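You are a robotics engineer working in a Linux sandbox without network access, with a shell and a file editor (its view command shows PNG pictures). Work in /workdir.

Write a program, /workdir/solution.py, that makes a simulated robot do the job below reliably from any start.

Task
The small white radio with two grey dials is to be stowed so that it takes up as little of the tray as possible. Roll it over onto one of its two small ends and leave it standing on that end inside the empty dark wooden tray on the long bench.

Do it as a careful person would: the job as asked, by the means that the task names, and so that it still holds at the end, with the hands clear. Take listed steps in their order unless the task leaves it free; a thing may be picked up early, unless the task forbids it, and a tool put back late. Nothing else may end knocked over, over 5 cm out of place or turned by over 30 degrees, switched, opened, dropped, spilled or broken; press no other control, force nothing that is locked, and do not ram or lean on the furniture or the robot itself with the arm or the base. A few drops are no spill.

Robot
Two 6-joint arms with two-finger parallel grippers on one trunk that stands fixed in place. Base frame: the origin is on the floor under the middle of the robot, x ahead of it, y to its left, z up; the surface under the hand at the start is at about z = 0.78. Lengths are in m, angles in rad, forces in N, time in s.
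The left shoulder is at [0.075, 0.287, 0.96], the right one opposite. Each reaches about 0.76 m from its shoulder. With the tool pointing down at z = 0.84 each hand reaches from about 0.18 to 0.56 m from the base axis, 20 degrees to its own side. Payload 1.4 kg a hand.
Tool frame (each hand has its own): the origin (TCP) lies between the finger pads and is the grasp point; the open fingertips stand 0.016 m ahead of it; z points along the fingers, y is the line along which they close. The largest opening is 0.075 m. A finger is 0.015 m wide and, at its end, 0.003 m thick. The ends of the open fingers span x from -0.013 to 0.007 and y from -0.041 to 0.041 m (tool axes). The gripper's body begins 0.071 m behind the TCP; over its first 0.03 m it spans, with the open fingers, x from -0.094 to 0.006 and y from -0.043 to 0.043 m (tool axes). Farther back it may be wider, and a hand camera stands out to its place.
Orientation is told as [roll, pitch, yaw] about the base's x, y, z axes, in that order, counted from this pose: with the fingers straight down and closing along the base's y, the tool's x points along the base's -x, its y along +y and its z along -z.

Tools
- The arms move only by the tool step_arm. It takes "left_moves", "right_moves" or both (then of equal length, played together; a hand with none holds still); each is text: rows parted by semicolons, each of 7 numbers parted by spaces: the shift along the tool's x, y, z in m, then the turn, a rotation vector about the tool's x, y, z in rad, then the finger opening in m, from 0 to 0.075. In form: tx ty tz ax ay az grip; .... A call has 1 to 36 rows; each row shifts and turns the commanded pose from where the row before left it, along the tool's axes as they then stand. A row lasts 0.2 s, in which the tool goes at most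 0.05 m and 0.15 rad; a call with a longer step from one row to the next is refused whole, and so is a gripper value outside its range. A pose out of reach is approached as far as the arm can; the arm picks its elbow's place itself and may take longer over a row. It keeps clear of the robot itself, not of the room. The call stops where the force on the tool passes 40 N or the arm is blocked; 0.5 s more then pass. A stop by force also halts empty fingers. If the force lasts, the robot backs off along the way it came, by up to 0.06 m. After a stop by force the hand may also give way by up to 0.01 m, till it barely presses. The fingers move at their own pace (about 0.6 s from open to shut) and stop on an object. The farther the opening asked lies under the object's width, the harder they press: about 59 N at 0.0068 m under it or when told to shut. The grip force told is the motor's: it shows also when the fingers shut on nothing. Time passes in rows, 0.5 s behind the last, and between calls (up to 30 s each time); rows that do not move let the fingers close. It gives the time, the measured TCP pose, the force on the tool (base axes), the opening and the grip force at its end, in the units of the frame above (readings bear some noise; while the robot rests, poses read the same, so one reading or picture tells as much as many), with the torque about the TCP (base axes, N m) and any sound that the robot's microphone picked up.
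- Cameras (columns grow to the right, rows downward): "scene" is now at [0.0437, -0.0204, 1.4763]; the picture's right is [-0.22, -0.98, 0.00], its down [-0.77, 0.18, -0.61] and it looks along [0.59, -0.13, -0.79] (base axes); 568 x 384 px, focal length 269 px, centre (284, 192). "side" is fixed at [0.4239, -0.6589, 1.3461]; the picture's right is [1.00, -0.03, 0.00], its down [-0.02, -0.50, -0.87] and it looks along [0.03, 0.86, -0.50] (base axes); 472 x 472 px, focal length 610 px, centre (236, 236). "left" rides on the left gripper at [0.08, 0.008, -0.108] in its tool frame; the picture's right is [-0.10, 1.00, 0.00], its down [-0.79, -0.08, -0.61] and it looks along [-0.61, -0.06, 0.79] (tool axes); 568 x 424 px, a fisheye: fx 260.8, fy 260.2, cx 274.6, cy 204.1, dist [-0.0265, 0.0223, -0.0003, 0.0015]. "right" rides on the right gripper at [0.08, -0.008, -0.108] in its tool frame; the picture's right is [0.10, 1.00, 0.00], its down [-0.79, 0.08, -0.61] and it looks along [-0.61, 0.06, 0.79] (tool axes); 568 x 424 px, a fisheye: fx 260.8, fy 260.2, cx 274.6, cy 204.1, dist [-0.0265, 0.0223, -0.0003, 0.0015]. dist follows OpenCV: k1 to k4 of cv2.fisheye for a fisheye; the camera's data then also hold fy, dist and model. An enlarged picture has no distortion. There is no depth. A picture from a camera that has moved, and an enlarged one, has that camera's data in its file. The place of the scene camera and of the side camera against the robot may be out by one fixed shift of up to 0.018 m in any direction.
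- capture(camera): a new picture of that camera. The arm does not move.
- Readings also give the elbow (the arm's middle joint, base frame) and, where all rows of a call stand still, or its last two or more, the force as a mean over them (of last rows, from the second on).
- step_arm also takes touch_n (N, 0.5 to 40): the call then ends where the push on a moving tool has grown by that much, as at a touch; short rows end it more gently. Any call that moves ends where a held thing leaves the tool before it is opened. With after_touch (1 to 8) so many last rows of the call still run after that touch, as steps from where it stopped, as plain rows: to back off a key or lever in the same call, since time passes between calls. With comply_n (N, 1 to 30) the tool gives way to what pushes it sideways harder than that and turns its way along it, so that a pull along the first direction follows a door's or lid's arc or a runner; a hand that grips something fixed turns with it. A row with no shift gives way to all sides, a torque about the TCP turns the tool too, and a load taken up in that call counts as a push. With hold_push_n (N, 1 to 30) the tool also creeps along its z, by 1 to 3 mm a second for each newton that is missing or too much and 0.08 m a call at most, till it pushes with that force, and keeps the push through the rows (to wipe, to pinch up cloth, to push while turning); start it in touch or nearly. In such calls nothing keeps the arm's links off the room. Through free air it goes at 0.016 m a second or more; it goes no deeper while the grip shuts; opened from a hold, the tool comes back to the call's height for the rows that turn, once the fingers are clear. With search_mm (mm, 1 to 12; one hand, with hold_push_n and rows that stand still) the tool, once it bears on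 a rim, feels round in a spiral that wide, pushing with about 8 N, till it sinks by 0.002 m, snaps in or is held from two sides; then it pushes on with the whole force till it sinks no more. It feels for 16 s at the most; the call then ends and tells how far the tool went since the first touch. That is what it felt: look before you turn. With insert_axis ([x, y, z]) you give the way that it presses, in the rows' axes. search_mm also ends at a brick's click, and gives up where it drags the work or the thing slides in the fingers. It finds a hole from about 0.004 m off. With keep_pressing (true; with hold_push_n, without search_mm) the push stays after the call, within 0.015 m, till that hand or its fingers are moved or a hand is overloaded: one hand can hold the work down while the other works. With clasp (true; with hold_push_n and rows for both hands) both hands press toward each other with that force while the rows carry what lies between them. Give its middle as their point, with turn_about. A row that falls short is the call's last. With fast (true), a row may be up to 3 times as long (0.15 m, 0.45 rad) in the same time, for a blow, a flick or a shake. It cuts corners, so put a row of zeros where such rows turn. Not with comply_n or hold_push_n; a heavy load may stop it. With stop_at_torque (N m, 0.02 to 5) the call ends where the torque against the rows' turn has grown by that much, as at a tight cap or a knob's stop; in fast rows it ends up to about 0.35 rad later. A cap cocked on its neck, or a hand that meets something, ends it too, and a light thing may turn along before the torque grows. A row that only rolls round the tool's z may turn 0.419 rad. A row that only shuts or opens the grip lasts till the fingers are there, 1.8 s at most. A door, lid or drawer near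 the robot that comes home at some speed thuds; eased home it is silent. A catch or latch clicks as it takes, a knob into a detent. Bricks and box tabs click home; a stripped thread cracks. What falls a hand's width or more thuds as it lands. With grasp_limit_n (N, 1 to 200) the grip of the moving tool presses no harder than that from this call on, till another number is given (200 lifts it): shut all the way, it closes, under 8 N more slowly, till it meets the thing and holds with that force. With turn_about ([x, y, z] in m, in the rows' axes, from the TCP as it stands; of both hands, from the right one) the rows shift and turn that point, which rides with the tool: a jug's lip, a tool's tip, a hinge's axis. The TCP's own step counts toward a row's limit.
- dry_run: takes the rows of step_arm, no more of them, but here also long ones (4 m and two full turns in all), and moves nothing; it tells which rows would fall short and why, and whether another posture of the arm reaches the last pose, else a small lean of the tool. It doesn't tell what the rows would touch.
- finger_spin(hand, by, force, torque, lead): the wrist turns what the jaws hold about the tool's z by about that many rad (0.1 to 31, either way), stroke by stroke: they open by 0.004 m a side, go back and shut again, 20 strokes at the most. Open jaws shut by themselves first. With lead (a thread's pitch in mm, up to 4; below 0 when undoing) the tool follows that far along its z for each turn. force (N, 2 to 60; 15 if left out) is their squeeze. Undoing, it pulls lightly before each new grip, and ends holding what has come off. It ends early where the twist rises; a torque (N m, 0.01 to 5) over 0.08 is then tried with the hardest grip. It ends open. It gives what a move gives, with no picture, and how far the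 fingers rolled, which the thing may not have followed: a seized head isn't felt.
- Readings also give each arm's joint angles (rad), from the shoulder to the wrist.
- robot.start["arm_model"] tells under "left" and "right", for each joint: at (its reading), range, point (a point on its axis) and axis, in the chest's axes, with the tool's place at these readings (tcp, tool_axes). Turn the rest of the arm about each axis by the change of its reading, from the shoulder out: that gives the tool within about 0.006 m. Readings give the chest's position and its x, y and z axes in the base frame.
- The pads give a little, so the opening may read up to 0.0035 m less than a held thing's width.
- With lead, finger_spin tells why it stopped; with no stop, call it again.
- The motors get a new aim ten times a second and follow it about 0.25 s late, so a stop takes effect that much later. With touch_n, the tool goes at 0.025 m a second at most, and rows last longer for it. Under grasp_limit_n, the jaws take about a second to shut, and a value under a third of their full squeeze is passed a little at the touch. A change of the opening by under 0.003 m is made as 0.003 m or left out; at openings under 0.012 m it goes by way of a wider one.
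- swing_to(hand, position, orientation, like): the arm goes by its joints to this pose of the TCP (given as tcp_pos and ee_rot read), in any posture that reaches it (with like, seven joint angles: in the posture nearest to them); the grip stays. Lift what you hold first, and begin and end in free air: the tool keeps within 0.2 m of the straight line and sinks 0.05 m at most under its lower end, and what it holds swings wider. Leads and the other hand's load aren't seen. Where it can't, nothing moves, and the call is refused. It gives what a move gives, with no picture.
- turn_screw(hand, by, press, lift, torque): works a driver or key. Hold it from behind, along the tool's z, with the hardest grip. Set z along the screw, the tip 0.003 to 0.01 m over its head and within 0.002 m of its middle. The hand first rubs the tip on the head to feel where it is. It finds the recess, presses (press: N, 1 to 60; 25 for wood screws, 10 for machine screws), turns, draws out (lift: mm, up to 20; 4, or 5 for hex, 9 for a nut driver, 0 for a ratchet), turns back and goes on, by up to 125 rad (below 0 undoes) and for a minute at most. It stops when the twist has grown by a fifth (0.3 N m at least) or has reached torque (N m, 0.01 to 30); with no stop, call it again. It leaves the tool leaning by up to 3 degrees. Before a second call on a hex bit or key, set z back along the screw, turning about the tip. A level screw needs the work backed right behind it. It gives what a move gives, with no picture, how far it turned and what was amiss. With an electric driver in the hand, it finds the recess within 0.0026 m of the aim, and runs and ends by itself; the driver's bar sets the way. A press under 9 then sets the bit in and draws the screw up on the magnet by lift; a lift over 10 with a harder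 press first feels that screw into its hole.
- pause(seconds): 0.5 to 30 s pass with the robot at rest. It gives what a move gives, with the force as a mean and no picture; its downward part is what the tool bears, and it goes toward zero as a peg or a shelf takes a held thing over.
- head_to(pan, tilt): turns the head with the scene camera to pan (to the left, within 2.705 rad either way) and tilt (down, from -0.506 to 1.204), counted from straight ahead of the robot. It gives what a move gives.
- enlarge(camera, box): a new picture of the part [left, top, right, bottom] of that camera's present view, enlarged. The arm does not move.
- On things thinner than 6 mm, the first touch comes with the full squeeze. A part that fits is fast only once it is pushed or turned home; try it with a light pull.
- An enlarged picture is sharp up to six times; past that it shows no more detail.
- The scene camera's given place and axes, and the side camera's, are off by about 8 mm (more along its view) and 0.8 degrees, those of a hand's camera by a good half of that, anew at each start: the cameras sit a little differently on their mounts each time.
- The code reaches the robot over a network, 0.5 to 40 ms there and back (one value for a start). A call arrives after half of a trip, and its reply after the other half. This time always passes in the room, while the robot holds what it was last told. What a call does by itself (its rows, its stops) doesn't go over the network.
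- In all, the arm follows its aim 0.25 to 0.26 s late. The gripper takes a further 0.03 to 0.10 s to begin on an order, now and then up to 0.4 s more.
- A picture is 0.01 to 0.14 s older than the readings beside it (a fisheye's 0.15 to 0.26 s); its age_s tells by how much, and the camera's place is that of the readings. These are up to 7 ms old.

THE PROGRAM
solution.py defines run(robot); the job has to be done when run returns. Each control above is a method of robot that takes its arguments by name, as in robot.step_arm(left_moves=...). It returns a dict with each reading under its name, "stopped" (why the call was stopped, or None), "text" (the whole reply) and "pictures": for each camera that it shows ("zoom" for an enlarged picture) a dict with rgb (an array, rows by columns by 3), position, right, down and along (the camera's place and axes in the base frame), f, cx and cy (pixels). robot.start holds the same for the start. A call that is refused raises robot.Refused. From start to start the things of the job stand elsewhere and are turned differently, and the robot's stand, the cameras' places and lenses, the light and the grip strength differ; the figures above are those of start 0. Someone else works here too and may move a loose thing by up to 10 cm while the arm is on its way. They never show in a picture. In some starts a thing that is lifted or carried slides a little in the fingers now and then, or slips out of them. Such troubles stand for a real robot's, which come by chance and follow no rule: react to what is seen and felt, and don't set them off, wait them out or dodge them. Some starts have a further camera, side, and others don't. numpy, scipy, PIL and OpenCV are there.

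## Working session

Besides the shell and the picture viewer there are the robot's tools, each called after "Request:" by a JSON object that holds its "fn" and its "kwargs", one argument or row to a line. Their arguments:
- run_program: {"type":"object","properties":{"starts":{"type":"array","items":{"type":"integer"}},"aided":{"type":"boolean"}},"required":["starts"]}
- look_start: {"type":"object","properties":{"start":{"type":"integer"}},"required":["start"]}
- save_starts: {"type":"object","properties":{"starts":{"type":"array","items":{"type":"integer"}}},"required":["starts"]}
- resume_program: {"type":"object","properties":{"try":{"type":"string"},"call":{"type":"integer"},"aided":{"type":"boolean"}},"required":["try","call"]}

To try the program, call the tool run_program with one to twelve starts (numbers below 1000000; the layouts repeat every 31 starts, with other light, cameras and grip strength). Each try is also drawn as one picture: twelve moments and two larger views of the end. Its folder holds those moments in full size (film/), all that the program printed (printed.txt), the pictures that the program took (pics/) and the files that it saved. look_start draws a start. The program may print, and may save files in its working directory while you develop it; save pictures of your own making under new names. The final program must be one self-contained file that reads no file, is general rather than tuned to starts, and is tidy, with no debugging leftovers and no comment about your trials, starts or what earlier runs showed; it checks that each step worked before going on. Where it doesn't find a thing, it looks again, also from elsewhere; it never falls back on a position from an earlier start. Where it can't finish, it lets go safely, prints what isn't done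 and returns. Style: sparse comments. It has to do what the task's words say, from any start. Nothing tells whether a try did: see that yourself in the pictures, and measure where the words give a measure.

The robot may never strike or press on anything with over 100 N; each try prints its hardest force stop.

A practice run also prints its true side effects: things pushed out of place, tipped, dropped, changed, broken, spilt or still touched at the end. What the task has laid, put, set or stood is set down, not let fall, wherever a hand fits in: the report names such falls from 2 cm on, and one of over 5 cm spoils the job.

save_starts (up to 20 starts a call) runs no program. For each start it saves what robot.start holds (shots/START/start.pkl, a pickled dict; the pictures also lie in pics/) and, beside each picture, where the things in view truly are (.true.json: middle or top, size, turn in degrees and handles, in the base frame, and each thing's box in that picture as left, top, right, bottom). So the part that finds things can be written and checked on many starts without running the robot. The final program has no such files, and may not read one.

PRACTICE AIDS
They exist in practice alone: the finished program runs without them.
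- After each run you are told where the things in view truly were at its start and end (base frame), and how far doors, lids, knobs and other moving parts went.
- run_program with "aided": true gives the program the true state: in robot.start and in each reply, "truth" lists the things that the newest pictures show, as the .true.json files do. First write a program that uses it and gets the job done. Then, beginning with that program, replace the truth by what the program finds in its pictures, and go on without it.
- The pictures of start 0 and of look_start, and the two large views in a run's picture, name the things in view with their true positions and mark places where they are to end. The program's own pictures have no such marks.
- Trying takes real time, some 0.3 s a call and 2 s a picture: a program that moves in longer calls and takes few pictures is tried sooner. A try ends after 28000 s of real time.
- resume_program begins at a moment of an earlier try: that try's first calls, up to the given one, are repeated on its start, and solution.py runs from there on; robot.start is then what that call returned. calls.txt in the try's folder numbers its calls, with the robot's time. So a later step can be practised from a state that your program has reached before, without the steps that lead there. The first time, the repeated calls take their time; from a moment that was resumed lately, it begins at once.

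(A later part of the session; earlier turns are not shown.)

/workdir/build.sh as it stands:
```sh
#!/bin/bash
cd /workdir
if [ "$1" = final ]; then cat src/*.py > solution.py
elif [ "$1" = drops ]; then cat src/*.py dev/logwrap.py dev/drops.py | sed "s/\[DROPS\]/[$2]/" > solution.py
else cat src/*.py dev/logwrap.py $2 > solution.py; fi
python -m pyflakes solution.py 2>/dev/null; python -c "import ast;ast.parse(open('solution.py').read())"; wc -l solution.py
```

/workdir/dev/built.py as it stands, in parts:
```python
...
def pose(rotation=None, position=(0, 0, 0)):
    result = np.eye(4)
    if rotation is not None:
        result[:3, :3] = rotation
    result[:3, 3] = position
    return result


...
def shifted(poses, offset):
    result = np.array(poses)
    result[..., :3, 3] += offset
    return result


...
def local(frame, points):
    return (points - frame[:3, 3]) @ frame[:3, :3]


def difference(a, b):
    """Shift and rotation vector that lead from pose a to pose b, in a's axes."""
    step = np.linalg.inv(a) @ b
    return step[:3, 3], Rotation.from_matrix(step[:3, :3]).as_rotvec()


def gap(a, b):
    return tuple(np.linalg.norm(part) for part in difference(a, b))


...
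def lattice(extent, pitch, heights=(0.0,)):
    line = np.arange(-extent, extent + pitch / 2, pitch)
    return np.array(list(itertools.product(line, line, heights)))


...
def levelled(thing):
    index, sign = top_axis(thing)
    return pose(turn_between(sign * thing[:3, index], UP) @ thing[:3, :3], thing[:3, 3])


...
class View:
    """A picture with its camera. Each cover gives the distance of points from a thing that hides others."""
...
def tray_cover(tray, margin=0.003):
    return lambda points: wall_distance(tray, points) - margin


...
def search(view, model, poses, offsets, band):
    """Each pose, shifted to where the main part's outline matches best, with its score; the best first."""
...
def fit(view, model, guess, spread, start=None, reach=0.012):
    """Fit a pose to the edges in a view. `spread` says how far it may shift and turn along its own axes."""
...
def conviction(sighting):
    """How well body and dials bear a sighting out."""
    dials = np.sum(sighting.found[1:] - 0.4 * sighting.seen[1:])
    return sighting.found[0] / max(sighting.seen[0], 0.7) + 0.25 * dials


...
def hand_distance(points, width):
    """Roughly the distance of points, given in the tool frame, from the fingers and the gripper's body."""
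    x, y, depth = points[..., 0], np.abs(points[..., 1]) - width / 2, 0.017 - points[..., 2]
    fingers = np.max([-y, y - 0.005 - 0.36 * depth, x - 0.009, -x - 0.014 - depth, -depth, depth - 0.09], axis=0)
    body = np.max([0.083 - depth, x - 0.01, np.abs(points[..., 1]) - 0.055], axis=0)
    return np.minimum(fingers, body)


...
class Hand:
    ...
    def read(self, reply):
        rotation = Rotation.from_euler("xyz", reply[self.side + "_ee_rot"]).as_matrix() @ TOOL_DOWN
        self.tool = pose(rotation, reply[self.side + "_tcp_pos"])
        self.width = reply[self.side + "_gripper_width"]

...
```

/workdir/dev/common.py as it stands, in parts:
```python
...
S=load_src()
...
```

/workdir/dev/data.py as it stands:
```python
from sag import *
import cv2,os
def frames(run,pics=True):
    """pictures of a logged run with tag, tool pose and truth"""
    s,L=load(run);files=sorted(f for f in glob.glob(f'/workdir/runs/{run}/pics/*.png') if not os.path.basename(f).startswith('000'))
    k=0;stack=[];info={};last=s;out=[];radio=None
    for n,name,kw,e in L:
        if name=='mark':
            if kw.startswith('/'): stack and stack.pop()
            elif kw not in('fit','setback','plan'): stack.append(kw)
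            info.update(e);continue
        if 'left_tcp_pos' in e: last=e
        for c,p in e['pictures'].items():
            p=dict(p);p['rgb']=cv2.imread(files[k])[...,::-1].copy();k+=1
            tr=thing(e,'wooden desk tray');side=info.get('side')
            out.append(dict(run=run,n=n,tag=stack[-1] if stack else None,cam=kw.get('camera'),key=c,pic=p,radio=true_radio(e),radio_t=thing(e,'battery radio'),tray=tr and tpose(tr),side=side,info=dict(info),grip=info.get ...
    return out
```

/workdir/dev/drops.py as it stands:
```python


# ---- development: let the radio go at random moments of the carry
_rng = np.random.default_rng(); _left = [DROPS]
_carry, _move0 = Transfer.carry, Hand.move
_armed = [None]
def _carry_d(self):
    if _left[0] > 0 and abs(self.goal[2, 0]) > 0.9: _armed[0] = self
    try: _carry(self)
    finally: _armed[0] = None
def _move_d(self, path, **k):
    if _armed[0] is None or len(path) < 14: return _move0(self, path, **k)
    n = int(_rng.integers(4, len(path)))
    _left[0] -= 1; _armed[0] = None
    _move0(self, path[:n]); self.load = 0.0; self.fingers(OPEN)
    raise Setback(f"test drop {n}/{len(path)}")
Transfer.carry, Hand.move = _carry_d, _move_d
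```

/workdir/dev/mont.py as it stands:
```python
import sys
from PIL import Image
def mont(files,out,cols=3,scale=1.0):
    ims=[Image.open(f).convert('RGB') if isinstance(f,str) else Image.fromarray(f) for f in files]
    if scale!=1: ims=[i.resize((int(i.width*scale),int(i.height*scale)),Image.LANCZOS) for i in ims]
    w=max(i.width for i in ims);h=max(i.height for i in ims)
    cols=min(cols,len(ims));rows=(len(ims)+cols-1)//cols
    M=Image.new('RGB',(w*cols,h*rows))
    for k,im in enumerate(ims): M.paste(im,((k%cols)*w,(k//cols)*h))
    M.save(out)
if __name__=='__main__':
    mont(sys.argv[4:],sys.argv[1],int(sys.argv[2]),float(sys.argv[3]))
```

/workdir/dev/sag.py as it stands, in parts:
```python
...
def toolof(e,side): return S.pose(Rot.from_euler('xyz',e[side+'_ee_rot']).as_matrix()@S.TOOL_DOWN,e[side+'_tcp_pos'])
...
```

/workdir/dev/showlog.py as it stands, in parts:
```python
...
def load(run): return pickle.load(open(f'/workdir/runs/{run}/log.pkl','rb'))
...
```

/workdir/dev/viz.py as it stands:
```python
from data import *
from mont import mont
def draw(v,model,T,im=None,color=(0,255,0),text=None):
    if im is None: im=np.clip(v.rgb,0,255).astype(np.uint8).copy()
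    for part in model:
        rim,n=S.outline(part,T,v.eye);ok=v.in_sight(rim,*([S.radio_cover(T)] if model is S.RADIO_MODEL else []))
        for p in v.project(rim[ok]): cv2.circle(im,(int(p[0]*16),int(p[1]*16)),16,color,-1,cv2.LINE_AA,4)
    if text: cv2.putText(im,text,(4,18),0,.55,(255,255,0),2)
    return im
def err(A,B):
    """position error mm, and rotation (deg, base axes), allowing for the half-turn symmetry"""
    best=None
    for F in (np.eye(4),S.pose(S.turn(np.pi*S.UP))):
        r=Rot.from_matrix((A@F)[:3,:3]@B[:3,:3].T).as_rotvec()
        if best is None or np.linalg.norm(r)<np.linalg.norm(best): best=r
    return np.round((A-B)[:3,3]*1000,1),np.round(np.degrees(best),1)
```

```bash
cd /workdir; cat src/b_kin.py src/c_plan.py
```

```text
# ---------------------------------------------------------------- arm

class Kinematics:
    """Closed-form kinematics of one arm; joint vectors leave out the robot's fixed third entry."""
    MOVING = [0, 1, 3, 4, 5, 6]
    STIFFNESS = np.array([80.0, 80.0, 80.0, 10.0, 10.0, 10.0])
    UPRIGHT = np.array([0, 0, 1, 1, 1, 0]) * np.pi / 2

    def __init__(self, model, chest):
        self.axes = unit(np.array(model["axis"])[self.MOVING])
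        self.points = np.array(model["point"])[self.MOVING] + chest
        self.at = np.array(model["at"])[self.MOVING]
        self.limits = np.array(model["range"])[self.MOVING]
        self.tool = pose(Rotation.from_matrix(np.array(model["tool_axes"]).T).as_matrix(),
                         np.array(model["tcp"]) + chest)
        moves = self._moves(self.UPRIGHT)
        points = np.array([transform(m, p[None])[0] for m, p in zip(moves, self.points)])
        axes = np.array([m[:3, :3] @ a for m, a in zip(moves, self.axes)])
        wrist = transform(moves[-1] @ self.tool, WRIST_IN_TOOL[None])[0]
        self.signs = np.sign([axes[0, 2], axes[4, 0], -axes[5, 2]])
        self.base = np.append(points[0, :2], points[1, 2])
        self.shoulder = points[1, 0] - points[0, 0]
        self.upper = points[2, 2] - points[1, 2]
        forearm = points[3] - points[2]
        self.fore, self.crook = np.hypot(forearm[0], forearm[2]), np.arctan2(forearm[2], forearm[0])
        self.drop = points[3, 2] - wrist[2]

    def _moves(self, joints):
        moves, total = [], np.eye(4)
        for axis, point, change in zip(self.axes, self.points, np.clip(joints, *self.limits.T) - self.at):
            rotation = turn(axis * change)
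            total = total @ pose(rotation, point - rotation @ point)
            moves.append(total)
        return moves

    def forward(self, joints):
        return self._moves(joints)[-1] @ self.tool

    def inverse(self, tools):
        """Joint angles for tool poses, their margin to the limits (rad), and the wrist motors' places."""
        x, z = tools[..., :3, 0], tools[..., :3, 2]
        wrist = transform(tools, WRIST_IN_TOOL[None])[..., 0, :]
        radial = unit((wrist - self.base) * [1, 1, 0])
        pitch = np.arctan2(-(z * radial).sum(-1), -z[..., 2])
        sideways = np.arcsin(np.clip((z * np.cross(UP, radial)).sum(-1), -1, 1))
        cos, sin = np.cos(pitch)[..., None], np.sin(pitch)[..., None]
        ahead = cos * radial - sin * UP
        roll = np.arctan2(-(x * np.cross(z, ahead)).sum(-1), -(x * ahead).sum(-1))
        knuckle = wrist + self.drop * (sin * radial + cos * UP)
        out = ((knuckle - self.base) * radial).sum(-1) - self.shoulder
        height = knuckle[..., 2] - self.base[2]
        cos_bend = (out ** 2 + height ** 2 - self.upper ** 2 - self.fore ** 2) / (2 * self.upper * self.fore)
        bend = np.arccos(np.clip(cos_bend, -1, 1))
        lean = np.arctan2(out, height) - np.arctan2(self.fore * np.sin(bend), self.upper + self.fore * np.cos(bend))
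        elbow = bend + self.crook
        joints = np.stack([self.signs[0] * np.arctan2(radial[..., 1], radial[..., 0]), lean, elbow,
                           pitch - lean - elbow + np.pi, self.signs[1] * sideways + np.pi / 2,
                           self.signs[2] * roll], axis=-1)
        margin = np.minimum(joints - self.limits[:, 0], self.limits[:, 1] - joints).min(-1)
        margin = np.minimum(margin, 4 * (0.95 - cos_bend))
        return joints, margin, np.stack([knuckle, wrist + 0.065 * ahead], axis=-2)

    def sag(self, joints, load):
        """How far each joint gives way under a weight (N) in the fingers."""
        moves = self._moves(joints)
        held = (moves[-1] @ self.tool @ [0, 0, 0.015, 1])[:3]
        levers = [m[:3, :3] @ axis @ np.cross(UP, held - transform(m, point[None])[0])
                  for m, axis, point in zip(moves, self.axes, self.points)]
        return load * np.array(levers) / self.STIFFNESS

    def eased(self, tools, margin=0.12):
        """The tool poses, each tipped outward about its TCP as far as it takes to be well within reach."""
        tips = np.arange(0, 0.5, 0.02).reshape(-1, *[1] * (tools.ndim - 2))
        spins = tips[..., None] * np.cross(unit((tools[..., :3, 3] - self.base) * [1, 1, 0]), UP)
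        options = np.array([tools] * len(tips))
        options[..., :3, :3] = turn(spins.reshape(-1, 3)).reshape(*spins.shape, 3) @ tools[..., :3, :3]
        best = np.argmax(np.minimum(self.inverse(options)[1], margin) - 0.4 * tips, axis=0)
        return np.take_along_axis(options, best[None, ..., None, None], axis=0)[0]

    def heading(self, tool):
        return self.signs[0] * self.inverse(tool)[0][0]

    def retracted(self, heading):
        """A pose close to the shoulder, high above everything on the bench."""
        rotation = turn(heading * UP)
        return pose(rotation @ TOOL_DOWN, rotation @ [0.24, 0, 1.01] + self.base * [1, 1, 0])

    def path(self, *waypoints):
        """Tool poses that lead through the waypoints, evenly spaced in the joints."""
        joints = self.inverse(np.array(waypoints))[0]
        poses = []
        for a, b in zip(joints, joints[1:]):
            probe = [self.forward(q) for q in np.linspace(a, b, 5)]
            steps = np.array([gap(p, q) for p, q in zip(probe, probe[1:])]) / [0.032, 0.11]
            count = max(1, int(np.ceil(max(4 * steps.max(), np.abs(b - a).max() / 0.1))))
            poses += [self.forward(q) for q in np.linspace(a, b, count + 1)[1:]]
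        return np.array(poses)


# ---------------------------------------------------------------- planning

def hand_spheres():
    """Spheres (x, y, z, radius) in the tool frame that cover the open hand and its camera."""
    edges = [((0.004, 0.040, 0.014, 0.003), (0.0, 0.053, -0.060, 0.010)),
             ((-0.008, 0.040, 0.014, 0.003), (-0.084, 0.052, -0.058, 0.009))]
    finger = [tuple(sphere) for tip, root in edges for sphere in np.linspace(tip, root, 6)]
    finger.append((-0.045, 0.054, -0.058, 0.010))
    body = [(x, y, -0.086, 0.015) for x in (-0.007, -0.032, -0.057, -0.082) for y in (0.0, 0.03)]
    rest = [(-0.044, 0, -0.125, 0.033), (-0.044, 0, -0.17, 0.035), (0.088, 0, -0.118, 0.026),
            (0.055, 0, -0.122, 0.012), (0.02, 0, -0.125, 0.012)]
    mirrored = [(x, -y, z, r) for x, y, z, r in finger + body if y]
    return np.array(finger + body + rest + mirrored)


HAND = hand_spheres()
FINGERS = np.abs(HAND[:, 1]) > 0.035
CAMERA = np.array([[0.08, 0.0, -0.108]])
RADIO_CORNERS = np.array(list(itertools.product((-1, 1), repeat=3))) * RADIO.half
RADIO_EXTENT = np.vstack([RADIO_CORNERS, *(DIAL_TOPS + [0, side * DIAL_RADIUS, 0] for side in (-1, 1))])
MOUNT = (np.array([0.0, 0.0, 0.45]), np.array([0.15, 0.45, 0.45]))
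RIM = BENCH + 2 * TRAY.half[2]
CARRY_HEIGHT = RIM + 0.045
STANDOFF = 0.085
AMPLE = 0.3

# `grip` is the tool's pose in the radio's frame, `goal` the pose in which the radio is to be left.
Plan = namedtuple("Plan", "side grip goal ease score")


def dial_distance(points):
    """Distance of points, given in the radio's frame, from the nearer dial."""
    radial = np.hypot(np.abs(points[..., 0]) - DIAL_TOPS[1, 0], points[..., 1] - DIAL_TOPS[1, 1]) - DIAL_RADIUS
    axial = np.abs(points[..., 2] - DIAL_TOPS[1, 2] + 0.01) - 0.01
    return np.hypot(np.maximum(radial, 0), np.maximum(axial, 0)) + np.minimum(np.maximum(radial, axial), 0)


def radio_distance(points, rounding=0.0):
    return np.minimum(box_distance(points, RADIO.half, rounding), dial_distance(points))


def inside_tray(tray, points):
    """How far points lie inside the tray's walls, seen from above."""
    return -box_distance(local(tray, points)[..., :2], TRAY.half[:2] - TRAY_WALL)


def wall_distance(tray, points):
    above = local(tray, points)[..., 2] - TRAY.half[2]
    beside = np.abs(inside_tray(tray, points) + TRAY_WALL / 2) - TRAY_WALL / 2
    return np.hypot(np.maximum(above, 0), np.maximum(beside, 0)) + np.minimum(np.maximum(above, beside), 0)


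def underside(radios):
    return transform(radios, RADIO_EXTENT)[..., 2].min(-1)


def top_axis(radio):
    """Index and sign of the radio's own axis that points up."""
    index = int(np.argmax(np.abs(radio[2, :3])))
    return index, np.sign(radio[2, index])


def levelled(thing):
    index, sign = top_axis(thing)
    return pose(turn_between(sign * thing[:3, index], UP) @ thing[:3, :3], thing[:3, 3])


def backed_off(tools, distance=STANDOFF):
    return shifted(tools, -distance * tools[..., :3, 2])


def raised(arm, tools, grip):
    """The tool poses, moved up as far as it takes for the hand and the radio in it to pass over the tray."""
    for _ in range(2):
        hand = (transform(tools, HAND[:, :3])[..., 2] - HAND[:, 3]).min(-1)
        lowest = np.minimum(underside(tools @ np.linalg.inv(grip)), hand)
        tools = arm.eased(shifted(tools, np.maximum(CARRY_HEIGHT - lowest, 0)[..., None] * UP))
    return tools


def straddles(grips):
    """Whether the open hand, at these poses in the radio's frame, touches neither body nor dials."""
    spheres = transform(grips, HAND[:, :3])
    body, dials = box_distance(spheres, RADIO.half) - HAND[:, 3], dial_distance(spheres) - HAND[:, 3]
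    return np.all((body > np.where(FINGERS, 0.001, 0.012)) & (dials > np.where(FINGERS, 0.004, 0.014)), axis=-1)


def squared(grip):
    """The grip once the shut fingers have brought the radio into line between them."""
    closing = np.round(grip[:3, 1])
    return pose(turn_between(grip[:3, 1], closing) @ grip[:3, :3], grip[:3, 3] * (1 - np.abs(closing)))


class Room:
    """Tray and radio on the bench. `clutter` tells for points how likely something else stands there."""

    def __init__(self, tray, radio, clutter):
        self.tray, self.radio, self.clutter = tray, radio, clutter

    def floor(self, points):
        return BENCH + TRAY_FLOOR * (inside_tray(self.tray, points) > 0)

    def distance(self, points):
        return np.min([wall_distance(self.tray, points), box_distance(points - MOUNT[0], MOUNT[1]),
                       points[..., 2] - self.floor(points)], axis=0)

    def ease(self, arm, tools):
        """1 where the arm has ample room in its joints and around the hand, 0 or less where it has none."""
        _, margin, motors = arm.inverse(tools)
        hand = (self.distance(transform(tools, HAND[:, :3])) - HAND[:, 3]).min(-1)
        clearance = np.minimum(hand, self.distance(motors).min(-1) - 0.045)
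        return np.minimum(np.minimum(margin / 0.2, (clearance - 0.005) / 0.02), 1)

    def clearance(self, arm, tools):
        """The distance of the empty hand and the wrist from the radio and everything else."""
        points = np.concatenate([transform(tools, HAND[:, :3]), arm.inverse(tools)[2]], axis=-2)
        distance = np.minimum(self.distance(points), radio_distance(local(self.radio, points)))
        return (distance - [*HAND[:, 3], 0.045, 0.045]).min(-1)

    def route(self, arm, start, end):
        """A path for the empty hand, bent up and toward the shoulder to keep well off radio and tray."""
        path = arm.path(start, end)
        along = np.arange(1, len(path) + 1)[:, None] / len(path)
        arch = np.minimum(1, 3 * np.minimum(along, 1 - along))
        inward = unit((arm.base - path[:, :3, 3]) * [1, 1, 0])

        def bent(size):
            return arm.eased(shifted(path, arch * (size[0] * UP + size[1] * inward)), margin=0.0)

        def cost(size):
            tools = bent(size)
            closeness = np.maximum(0.07 - self.clearance(arm, tools), 0) / 0.02
            return np.sum(closeness ** 2 + (np.minimum(arm.inverse(tools)[1], 0) / 0.05) ** 2) + sum(size)

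        return arm.path(start, *bent(min(itertools.product((0, 0.03, 0.06, 0.09), repeat=2), key=cost))[::-3][::-1])

    def carry_route(self, arm, start, end, grip):
        """A path over the tray's rim for the loaded hand: across first, then rolled over above its end."""
        radio = np.linalg.inv(grip)
        turning = np.concatenate([start[None], arm.path(start, raised(arm, end, grip))])
        centres = (turning @ radio)[:, :3, 3] - arm.base
        headings = np.arctan2(centres[:, 1], centres[:, 0])
        turning[:, :3, :3] = turn(np.outer(headings[-1] - headings, UP)) @ turning[:, :3, :3]
        turning = raised(arm, shifted(turning, (end @ radio - turning @ radio)[:, :3, 3]), grip)
        first = max(np.flatnonzero(self.ease(arm, turning[:-1]) < AMPLE) + 1, default=0)
        return raised(arm, arm.path(start, *turning[first:-1:4], turning[-1]), grip)


def hooking(grasp, radio, side):
    """Poses that lead the fingers past sides with little room to spare.

    The hand is canted, lays the lower finger against its side of the radio and then straightens as it goes in."""
    index, sign = top_axis(radio)
    up, across = sign * radio[:3, index], side * grasp[:3, 1]
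    tips = backed_off(grasp, -FINGERTIP)
    steepness = -grasp[:3, 2] @ up
    tips = backed_off(tips, (RADIO.half[index] + 0.002 - (tips - radio)[:3, 3] @ up) / steepness)
    canted = pose(turn(0.25 * np.cross(up, across)) @ tips[:3, :3], tips[:3, 3])
    return backed_off(np.array([shifted(canted, 0.009 * across + 0.025 * up), shifted(canted, 0.009 * across),
                                shifted(canted, -0.007 * across),
                                shifted(backed_off(tips, -0.012 / steepness), -0.006 * across)]), FINGERTIP)


def grips(radio, shallow=0.0):
    """Tool poses in the radio's frame that keep off the dials, each with the end to go on top and a merit."""
    index, sign = top_axis(radio)
    axes = np.eye(3)
    closing = axes[2] if index == 1 else axes[1]
    if index == 0:
        sides = [(sign, face * axes[2], np.radians(np.arange(20, 91, 10))) for face in (-1, 1)]
    else:
        sides = [(end, sign * axes[index], np.radians(np.arange(0, 76, 5))) for end in (-1, 1)]
    for end, near, leans in sides:
        for lean, flip, offset in itertools.product(leans, (-1, 1), (0.0, 0.01, 0.02, 0.03, 0.04)):
            z = -np.cos(lean) * near - np.sin(lean) * end * axes[0]
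            y = flip * closing
            grip = pose(np.column_stack([np.cross(y, z), y, z]), end * offset * axes[0] + (0.004 + shallow) * near)
            if straddles(np.array([backed_off(grip, distance) for distance in (0, 0.02, 0.04)])).all():
                yield grip, end, -4 * offset - 150 * offset ** 2 - 30 * shallow


def standing_goals(room, end):
    """Poses of the radio on its end inside the tray, with a merit for lying near the middle."""
    upright = turn_between(np.array([end, 0.0, 0.0]), UP)
    offsets = lattice(0.05, 0.025, [TRAY_FLOOR + RADIO.half[0] - TRAY.half[2]])
    turns = [turn(yaw * UP) @ upright for yaw in np.radians(np.arange(0, 360, 10))]
    goals = [pose(rotation, place) for place in transform(room.tray, offsets) for rotation in turns]
    return np.array(goals), np.repeat(-4 * np.linalg.norm(offsets[:, :2], axis=1), len(turns))


def grasp_rating(arm, room, radios, grip):
    """The ease of gripping radios so, and a merit for a free view and for keeping away from clutter."""
    grasps = radios @ grip
    tools = arm.eased(np.array([grasps, backed_off(grasps, 0.04), backed_off(grasps)]))
    tipped = np.linalg.norm(tools[0] - grasps, axis=(-2, -1)) / np.sqrt(2)
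    ease = np.minimum(room.ease(arm, tools).min(0), 1 - tipped / 0.3)
    sight = np.linspace(transform(grasps, CAMERA)[..., 0, :], radios[..., :3, 3], 20)
    blocked = wall_distance(room.tray, sight).min(0) < 0.005
    crowded = room.clutter(transform(grasps, HAND[:, :3])).mean(-1)
    return ease * straddles(np.linalg.inv(radios) @ tools[:2]).all(0), -0.3 * blocked - crowded


def place_ease(arm, room, goals, grip):
    tools = goals @ grip
    return room.ease(arm, np.array([tools, shifted(tools, 0.06 * UP), backed_off(tools)])).min(0)


def best_goal(side, arm, room, grip, goals, merits, cap=1.0):
    """The plan with the goal that suits this grip best, or None. Ease counts up to `cap`."""
    reachable = arm.inverse(goals @ grip)[1] > 0
    if not reachable.any():
        return None
    goals, merits = goals[reachable], merits[reachable]
    eases = place_ease(arm, room, goals, grip)
    scores = np.minimum(eases, cap) + 0.2 * eases + merits
    best = np.argmax(np.where(eases > 0, scores, -np.inf))
    return Plan(side, grip, goals[best], min(eases[best], cap), scores[best]) if eases[best] > 0 else None


def plans(arms, room, goals_for, shallow=0.0):
    """For each grip and arm that can take the radio, the best of the goals for the end that is gripped."""
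    for grip, end, grip_merit in grips(room.radio, shallow):
        for side, arm in arms.items():
            ease, merit = grasp_rating(arm, room, room.radio, grip)
            plan = ease > 0 and best_goal(side, arm, room, grip, *goals_for[end], cap=ease)
            if plan:
                camera_on_top = (plan.goal @ grip)[2, 0] > 0
                yield plan._replace(score=plan.score + 0.2 * ease + merit + grip_merit + 0.4 * camera_on_top)


def handy_places(arms, room, standing):
    """Free places on the bench, rated by how easily the radio could be stood in the tray from there."""
    lying = levelled(room.radio)
    spots = lattice(0.28, 0.04) + [0.45, 0.0, BENCH + lying[2, 3] - underside(lying)]
    turns = [turn(yaw * UP) @ lying[:3, :3] for yaw in np.radians(np.arange(0, 360, 20))]
    places = np.array([pose(rotation, spot) for spot in spots if 0.3 < spot[0] < 0.6 for rotation in turns])
    around = transform(places, np.vstack([RADIO_CORNERS * 1.2, RADIO_CORNERS * [0.4, 1.4, 1.4]]))
    around[..., 2] = BENCH
    places = places[(inside_tray(room.tray, around).max(-1) < -0.04) & (room.clutter(around).max(-1) < 0.5)]
    merits = np.full(len(places), -np.inf)
    for grip, end, grip_merit in grips(lying):
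        for side, arm in arms.items():
            reachable = arm.inverse(places @ grip)[1] > 0.15
            finish = reachable.any() and end * grip[0, 0] > 0 and best_goal(side, arm, room, grip, *standing[end])
            if finish:
                ease, merit = grasp_rating(arm, room, places[reachable], grip)
                merit += np.where(np.minimum(ease, finish.ease) > AMPLE, np.minimum(ease, finish.ease), -np.inf)
                merits[reachable] = np.maximum(merits[reachable], merit + grip_merit)
    merits -= 2 * np.linalg.norm(places[:, :3, 3] - lying[:3, 3], axis=1)
    return places[np.isfinite(merits)], merits[np.isfinite(merits)]


def choose_plan(arms, room):
    """Straight into the tray where that is easy, else first to a handier place on the bench."""
    standing = {end: standing_goals(room, end) for end in (-1, 1)}
    options = list(plans(arms, room, standing))
    if not any(plan.ease > AMPLE for plan in options):
        handy = handy_places(arms, room, standing)
        for shallow in (0.0, 0.012):
            options += plans(arms, room, {-1: handy, 1: handy}, shallow)
    if not options:
        raise Setback("neither hand can get a grip on the radio where it lies")
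    return max(options, key=lambda plan: (plan.ease > AMPLE, plan.score))
```

```bash
cd /workdir/dev; cat showlog.py | head -30; cat > t20.py <<'E'
from viz import *
import sys
ims=[]
for run,ns in (('016_start16',(79,82)),('016_start18',(27,30,33))):
    for f in frames(run):
        if f['n'] in ns and f['tag']=='sight_radio':
            v=S.View(f['pic']);i=f['info']
            im=draw(v,S.RADIO_MODEL,i['bias']@i['room_radio'],text=f"{run} {f['n']}")
            ims.append(im); ims.append((v.maps['pale']*255).astype(np.uint8))
mont(ims,'/workdir/pics/a.png',4,0.8)
E
python t20.py; python rep.py -f 016_start18 | head -40
```

```text
from common import *
def load(run): return pickle.load(open(f'/workdir/runs/{run}/log.pkl','rb'))
def thing(e,name):
    T=e.get('truth') or []
    for t in (T if isinstance(T,list) else T['things']):
        if t['name']==name: return t
if __name__=='__main__':
    s,L=load(sys.argv[1]); side=sys.argv[2]
    for n,name,kw,e in L:
        if name=='mark': print('---',kw); continue
        if name in('capture','enlarge'):
            t=thing(e,'wooden desk tray'); print(n,name,kw.get('camera'),t and t['centre']); continue
        if side+'_tcp_pos' in e: print(n,name,e['time_s'],e[side+'_tcp_pos'],e[side+'_joint angles'],e[side+'_contact_force'],e[side+'_ft_torque'],e['stopped'] or '')
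== 016_start18
   4 true radio [0.484, -0.126, 0.815] yaw 90.0 tilt 0 tray [0.37, 0.179]
   5 survey radio [0.476, -0.129, 0.815] up [ 0. -0.  1.] tray [0.365, 0.178]
   5 plan right lean 45 off -0.03 ease 0.91 goal [0.365, 0.178, 0.859] cam up True
       8 true radio [0.484, -0.126, 0.815] tilt 0 foot 0.78 in tool [0.008, -0.006, 0.146] w 0.075
       8 fit radio [0.95 1.   1.  ] [0.78 0.75 0.96] [0.484, -0.113, 0.813]
       8 /sight_radio bias rot [0.3 1.1 0.8] goal [0.365, 0.178, 0.859]
       12 true radio [0.428, -0.152, 0.815] tilt 0 foot 0.78 in tool [0.006, 0.056, 0.08] w 0.075
       12 fit radio [0.9  1.   0.62] [0.07 0.35 0.07] [0.471, -0.123, 0.825]
   12 SETBACK the radio is no longer where it was
       12 /sight_radio bias rot [0.3 1.1 0.8] goal [0.365, 0.178, 0.859]
   12 SETBACK the radio is no longer where it was
   12 SETBACK the radio is no longer where it was
     12 withdraw t 22.6 off [0.003, 0.006]
   18 true radio [0.428, -0.152, 0.815] yaw 89.0 tilt 0 tray [0.37, 0.179]
   19 survey radio [0.42, -0.155, 0.815] up [ 0. -0.  1.] tray [0.365, 0.178]
   19 plan right lean 45 off -0.03 ease 0.91 goal [0.365, 0.178, 0.859] cam up True
       22 true radio [0.428, -0.152, 0.815] tilt 0 foot 0.78 in tool [0.007, -0.007, 0.143] w 0.075
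       22 fit radio [0.94 1.   1.  ] [0.78 0.67 0.88] [0.429, -0.14, 0.814]
       22 /sight_radio bias rot [0.1 1.1 0.7] goal [0.365, 0.178, 0.859]
       25 true radio [0.428, -0.152, 0.815] tilt 0 foot 0.78 in tool [-0.012, 0.002, 0.1] w 0.075
       25 fit radio [0.92 1.   0.62] [0.64 0.62 0.42] [0.43, -0.143, 0.815]
       25 /sight_radio bias rot [ 0.3 -0.3  0.9] goal [0.365, 0.178, 0.859]
       27 true radio [0.428, -0.152, 0.815] tilt 0 foot 0.78 in tool [-0.014, 0.004, 0.074] w 0.075
       27 fit radio [0.92 1.   0.54] [0.56 0.63 0.54] [0.43, -0.141, 0.814]
       27 /sight_radio bias rot [-0.2  0.1  0.7] goal [0.365, 0.178, 0.859]
       30 true radio [0.428, -0.152, 0.815] tilt 0 foot 0.78 in tool [-0.011, 0.003, 0.016] w 0.075
       30 fit radio [1.   0.71 0.21] [0.45 0.56 0.09] [0.429, -0.139, 0.815]
   30 SETBACK the radio is no longer where it was
       30 /sight_radio bias rot [-0.2  0.1  0.7] goal [0.365, 0.178, 0.859]
   30 SETBACK the radio is no longer where it was
   30 SETBACK the radio is no longer where it was
     30 withdraw t 51.6 off [0.001, 0.005]
   36 true radio [0.428, -0.152, 0.815] yaw 89.0 tilt 0 tray [0.37, 0.179]
   37 survey radio [0.42, -0.155, 0.815] up [-0. -0.  1.] tray [0.365, 0.178]
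   37 plan right lean 45 off -0.03 ease 0.91 goal [0.365, 0.178, 0.859] cam up True
       40 true radio [0.428, -0.152, 0.815] tilt 0 foot 0.78 in tool [0.009, -0.007, 0.143] w 0.075
       40 fit radio [0.94 1.   1.  ] [0.81 0.74 0.85] [0.429, -0.14, 0.814]
       40 /sight_radio bias rot [0.2 1.1 0.7] goal [0.365, 0.178, 0.859]
       43 true radio [0.428, -0.152, 0.815] tilt 0 foot 0.78 in tool [-0.01, 0.001, 0.099] w 0.075
```

View /workdir/pics/a.png

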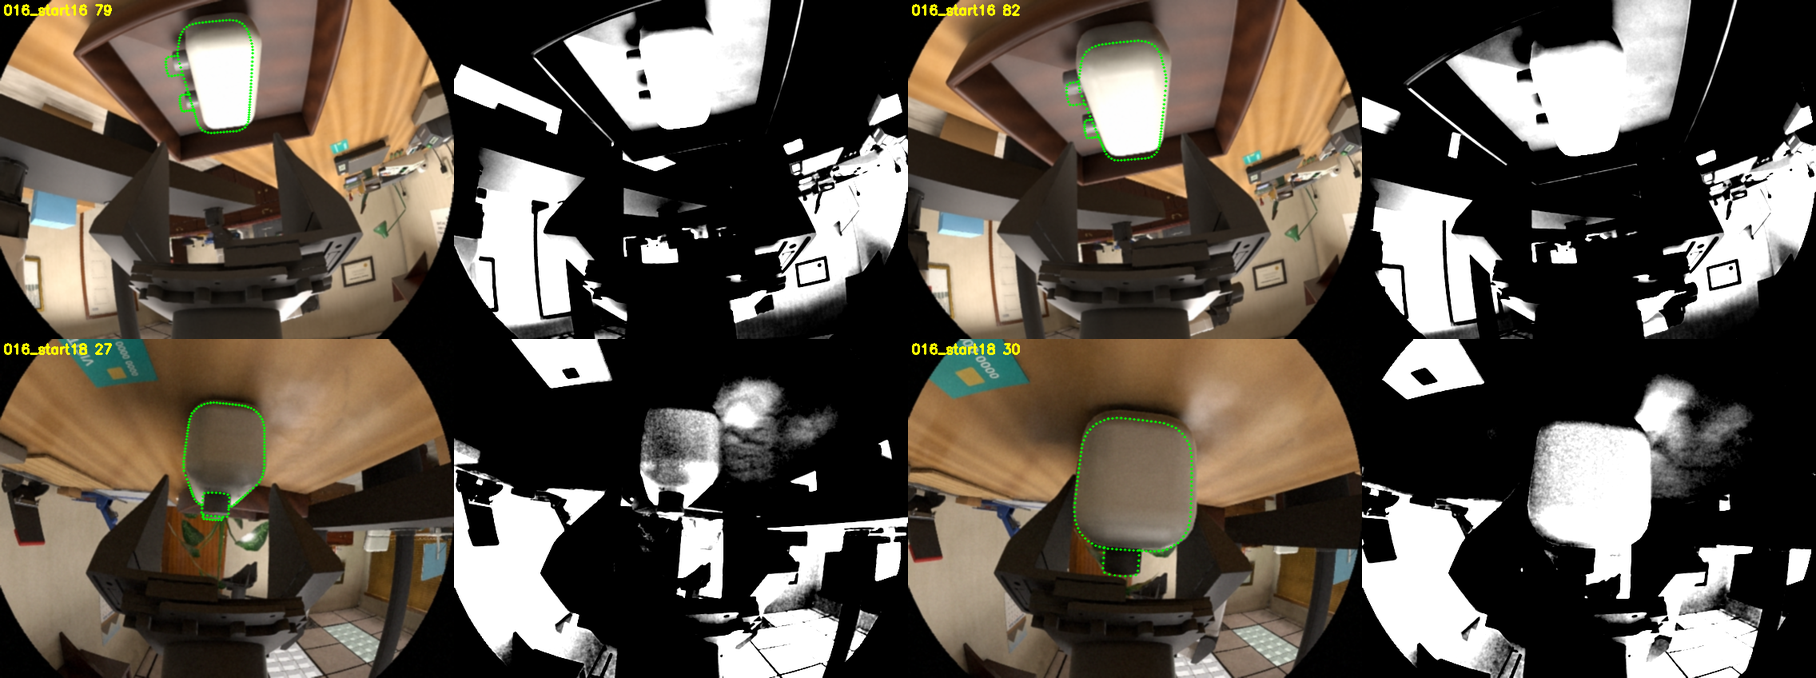

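```bash
cd /workdir/dev; cat common.py; cat > mkset.py <<'E'
from data import *
out=[]
for d in sorted(glob.glob('/workdir/runs/*/log.pkl')):
    run=d.split('/')[-2]
    if int(run[:3])<12: continue
    try: F=frames(run)
    except Exception as e: print(run,'ERR',e); continue
    for f in F:
        if f['key'] in('left','right') and f['tag']=='sight_radio':
            s=f['start'];side=f['side']
            pic0=dict(s['pictures'][side]);pic0['rgb']=cv2.imread(f'/workdir/runs/{run}/pics/000_{side}.png')[...,::-1].copy()
            t0=toolof(s,side)
            fg=S.fit(S.View(pic0),S.FINGER_MODEL,t0,[0.005]*3+[1e-4]*3,reach=0.015)
            slip=S.local(t0,fg.pose[:3,3])[1]*(fg.found.min()>0.25)
            out.append(dict(run=run,n=f['n'],pic=f['pic'],tool=f['tool'],width=f['reply'][side+'_gripper_width'],slip=slip,bias=f['info']['bias'],radio=f['info']['room_radio'],tray=f['info']['room_tray'],true=f['radio'],true_t=f['radio_t']))
print(len(out));pickle.dump(out,open('sightset.pkl','wb'))
E
cd ..; ./build.sh; cd dev; python mkset.py
```

```text
import sys,pickle,json,glob,types,numpy as np
np.set_printoptions(precision=4,suppress=True,linewidth=200)
def load_src():
    m=types.ModuleType('S'); sys.modules['S']=m
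    open('/workdir/dev/built.py','w').write(''.join(open(f).read() for f in sorted(glob.glob('/workdir/src/*.py'))))
    exec(compile(open('/workdir/dev/built.py').read(),'/workdir/dev/built.py','exec'),m.__dict__); return m
S=load_src()
def start(i): return pickle.load(open(f'/workdir/shots/{i}/start.pkl','rb'))
def truth(i):
    th={}
    for f in glob.glob(f'/workdir/shots/{i}/pics/*.true.json'):
        for t in json.load(open(f))['things']: th[t['name']]=t
    return th
def tpose(t): return S.pose(S.turn(np.radians(t['yaw'])*S.UP),t['centre'])
1236 solution.py
182
```

```bash
cd /workdir/dev; cat > tsight.py <<'E'
from viz import *
import time
D=pickle.load(open('sightset.pkl','rb'))
def view_of(d,bias=None):
    tool,width=d['tool'],d['width'];bias=d['bias'] if bias is None else bias
    return S.View(d['pic'],lambda p:S.hand_distance(S.local(tool,p),width),S.tray_cover(bias@d['tray']),correction=-d['slip']*tool[:3,1])
def moved(d):
    return d['true_t'] is not None and np.linalg.norm(np.array(d['true_t']['centre'])-d['radio'][:3,3])>0.04
def doubt(radio): return 0.035 if S.gap(S.levelled(radio),radio)[1]<0.01 else 0.1
if __name__=='__main__':
    ref=[]
    for d in D:
        v=view_of(d);radio=d['radio'];exp=d['bias']@radio
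        fits=[S.fit(v,S.RADIO_MODEL,radio,[0.02]*3+[doubt(radio)]*3,S.shifted(exp,o)) for o in S.lattice(0.014,0.014,(0,))]
        b=max(fits,key=S.conviction);ref.append(tuple(b))
        print(d['run'],d['n'],'moved' if moved(d) else '',b.seen.round(2),b.found.round(2),round(S.conviction(b),2),(b.pose-exp)[:3,3].round(3))
    pickle.dump(ref,open('sightref.pkl','wb'))
E
time python tsight.py > sight.txt; awk '{print}' sight.txt | python -c "
import sys,re
L=sys.stdin.read().splitlines()
def c(l): return float(re.search(r'\] (-?[\d.]+) \[[^\[]*$',l).group(1))
for l in sorted(L,key=c)[:45]: print(l)"
```

```text
016_start19 11 moved [0.93 1.   1.  ] [0.04 0.21 0.2 ] -0.06 [ 0.017  0.028 -0.001]
016_start16 11 moved [0.95 1.   1.  ] [0.12 0.   0.22] -0.02 [-0.027  0.009  0.006]
016_start18 12 moved [0.9  1.   0.62] [0.08 0.33 0.18] 0.05 [-0.016  0.     0.009]
016_start15 12 moved [0.89 0.79 0.92] [0.37 0.38 0.2 ] 0.39 [-0.042  0.023 -0.004]
016_start18 30  [1.   0.71 0.21] [0.47 0.55 0.1 ] 0.55 [-0.001  0.002  0.   ]
016_start18 49  [1.   0.71 0.  ] [0.57 0.48 0.  ] 0.62 [ 0.     0.001 -0.   ]
015_start13 17  [1.   0.54 0.  ] [0.65 0.14 0.  ] 0.63 [-0.002  0.002 -0.001]
014_start8 17  [0.91 1.   0.29] [0.49 0.8  0.14] 0.64 [-0.003  0.002 -0.003]
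015_start12 11  [0.93 0.46 1.  ] [0.66 0.   0.37] 0.66 [ 0.001 -0.002 -0.001]
015_start9 87  [1.  0.  0.5] [0.61 0.   0.39] 0.66 [-0.    -0.    -0.002]
014_start9 17  [1.   0.58 0.  ] [0.64 0.38 0.  ] 0.68 [ 0.002  0.004 -0.   ]
015_start14 39  [1.   0.   0.29] [0.67 0.   0.17] 0.69 [ 0.003 -0.009  0.005]
014_start10 17  [1.   0.   0.42] [0.67 0.   0.27] 0.7 [-0.003 -0.002 -0.   ]
015_start9 129  [1.  0.  0.5] [0.65 0.   0.39] 0.7 [ 0.     0.002 -0.002]
016_start18 73  [0.65 1.   0.58] [0.41 0.73 0.33] 0.7 [-0.002  0.004  0.003]
016_start18 76  [0.45 1.   0.21] [0.39 0.89 0.17] 0.7 [0.004 0.    0.001]
015_start14 16  [1.   0.   0.38] [0.7  0.   0.17] 0.71 [ 0.003 -0.007  0.003]
015_start12 17  [1.   0.   0.33] [0.69 0.   0.25] 0.72 [-0.003 -0.002  0.001]
015_start12 42  [1.   0.29 0.67] [0.72 0.04 0.39] 0.73 [0.004 0.003 0.001]
015_start9 17  [1.   0.58 0.  ] [0.66 0.52 0.  ] 0.73 [ 0.001  0.004 -0.005]
016_start16 108  [1.   0.71 0.67] [0.72 0.29 0.31] 0.73 [ 0.009 -0.    -0.003]
016_start16 137  [1.   0.67 0.67] [0.71 0.29 0.31] 0.73 [ 0.009  0.001 -0.003]
016_start17 17  [1.   0.62 0.  ] [0.67 0.48 0.  ] 0.73 [-0.005 -0.005  0.001]
014_start8 14  [0.92 1.   0.46] [0.62 0.71 0.13] 0.74 [-0.001  0.     0.   ]
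016_start16 79  [1.   0.71 0.67] [0.73 0.29 0.3 ] 0.74 [ 0.009  0.001 -0.003]
016_start16 92  [1.   0.67 0.67] [0.72 0.29 0.31] 0.74 [ 0.009  0.001 -0.003]
016_start16 121  [1.   0.67 0.67] [0.72 0.29 0.3 ] 0.74 [ 0.009  0.001 -0.003]
014_start7 17  [0.91 1.   0.5 ] [0.62 0.68 0.21] 0.75 [-0.002 -0.005 -0.001]
014_start9 11  [0.91 1.   0.58] [0.74 0.35 0.05] 0.75 [ 0.003 -0.001 -0.   ]
015_start14 85  [0.61 0.   0.38] [0.5  0.   0.37] 0.76 [ 0.002 -0.002  0.002]
015_start9 11  [0.91 1.   0.58] [0.75 0.36 0.04] 0.77 [ 0.002 -0.    -0.002]
016_start15 31  [1.   0.   0.58] [0.75 0.   0.32] 0.77 [-0.001 -0.002  0.003]
016_start18 27  [0.92 1.   0.54] [0.58 0.64 0.54] 0.77 [ 0.     0.003 -0.   ]
015_start9 185  [1. 0. 0.] [0.78 0.   0.  ] 0.78 [0.002 0.001 0.001]
015_start14 33  [0.91 0.62 1.  ] [0.72 0.24 0.47] 0.8 [ 0.008 -0.001 -0.   ]
015_start9 66  [1.   0.5  0.62] [0.78 0.06 0.46] 0.8 [-0.002  0.001 -0.001]
016_start18 25  [0.92 1.   0.62] [0.64 0.62 0.42] 0.8 [ 0.    -0.003  0.001]
016_start18 46  [0.92 1.   0.38] [0.61 0.79 0.3 ] 0.8 [-0.001  0.001 -0.   ]
015_start14 11  [0.91 0.62 1.  ] [0.66 0.29 0.69] 0.81 [ 0.008 -0.001 -0.001]
016_start18 70  [0.65 1.   0.71] [0.53 0.75 0.25] 0.83 [-0.001 -0.004 -0.002]
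015_start12 45  [1.   0.   0.54] [0.82 0.   0.32] 0.84 [0.001 0.001 0.003]
015_start9 84  [1.   0.29 0.58] [0.77 0.08 0.52] 0.84 [-0.001  0.002  0.   ]
016_start17 71  [1.   0.58 0.  ] [0.79 0.44 0.  ] 0.84 [0.002 0.    0.001]
014_start10 11  [0.92 0.46 1.  ] [0.84 0.   0.33] 0.85 [-0.    -0.002  0.002]
015_start13 11  [0.92 1.   0.58] [0.78 0.51 0.16] 0.85 [-0.002  0.003  0.   ]
real	1m7.435s
user	1m6.746s
sys	0m0.454s
```

```bash
cd /workdir/dev; cat > t21.py <<'E'
from tsight import *
ref=pickle.load(open('sightref.pkl','rb'));ims=[]
want=[('016_start16',79),('016_start16',82),('016_start18',30),('015_start13',17),('014_start8',17),('015_start12',11)]
for d,r in zip(D,ref):
    if (d['run'],d['n']) in want:
        v=view_of(d);ims.append(draw(v,S.RADIO_MODEL,r[0],text=f"{d['run']} {d['n']}"))
        print(d['run'],d['n'],r[1].round(2),r[2].round(2),r[0][:3,3],np.degrees(S.difference(d['radio'],r[0])[1]).round(1))
mont(ims,'/workdir/pics/a.png',3,1.0)
E
python t21.py
```

```text
014_start8 17 [0.91 1.   0.29] [0.49 0.8  0.14] [ 0.517  -0.0706  0.8198] [ 0.6 -1.1 -2.3]
015_start12 11 [0.93 0.46 1.  ] [0.66 0.   0.37] [ 0.4636 -0.1343  0.817 ] [ 2.3 -0.1  2.7]
015_start13 17 [1.   0.54 0.  ] [0.65 0.14 0.  ] [ 0.4754 -0.1177  0.8292] [ 0.7  0.5 -0.3]
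016_start16 79 [1.   0.71 0.67] [0.73 0.29 0.3 ] [0.3915 0.1342 0.8107] [-2.  -0.2 -0.1]
016_start16 82 [0.74 0.67 0.62] [0.67 0.25 0.27] [0.3942 0.1331 0.8104] [-2.4 -0.3 -0. ]
016_start18 30 [1.   0.71 0.21] [0.47 0.55 0.1 ] [ 0.4294 -0.139   0.8148] [ 2.1 -1.1 -1.4]
```

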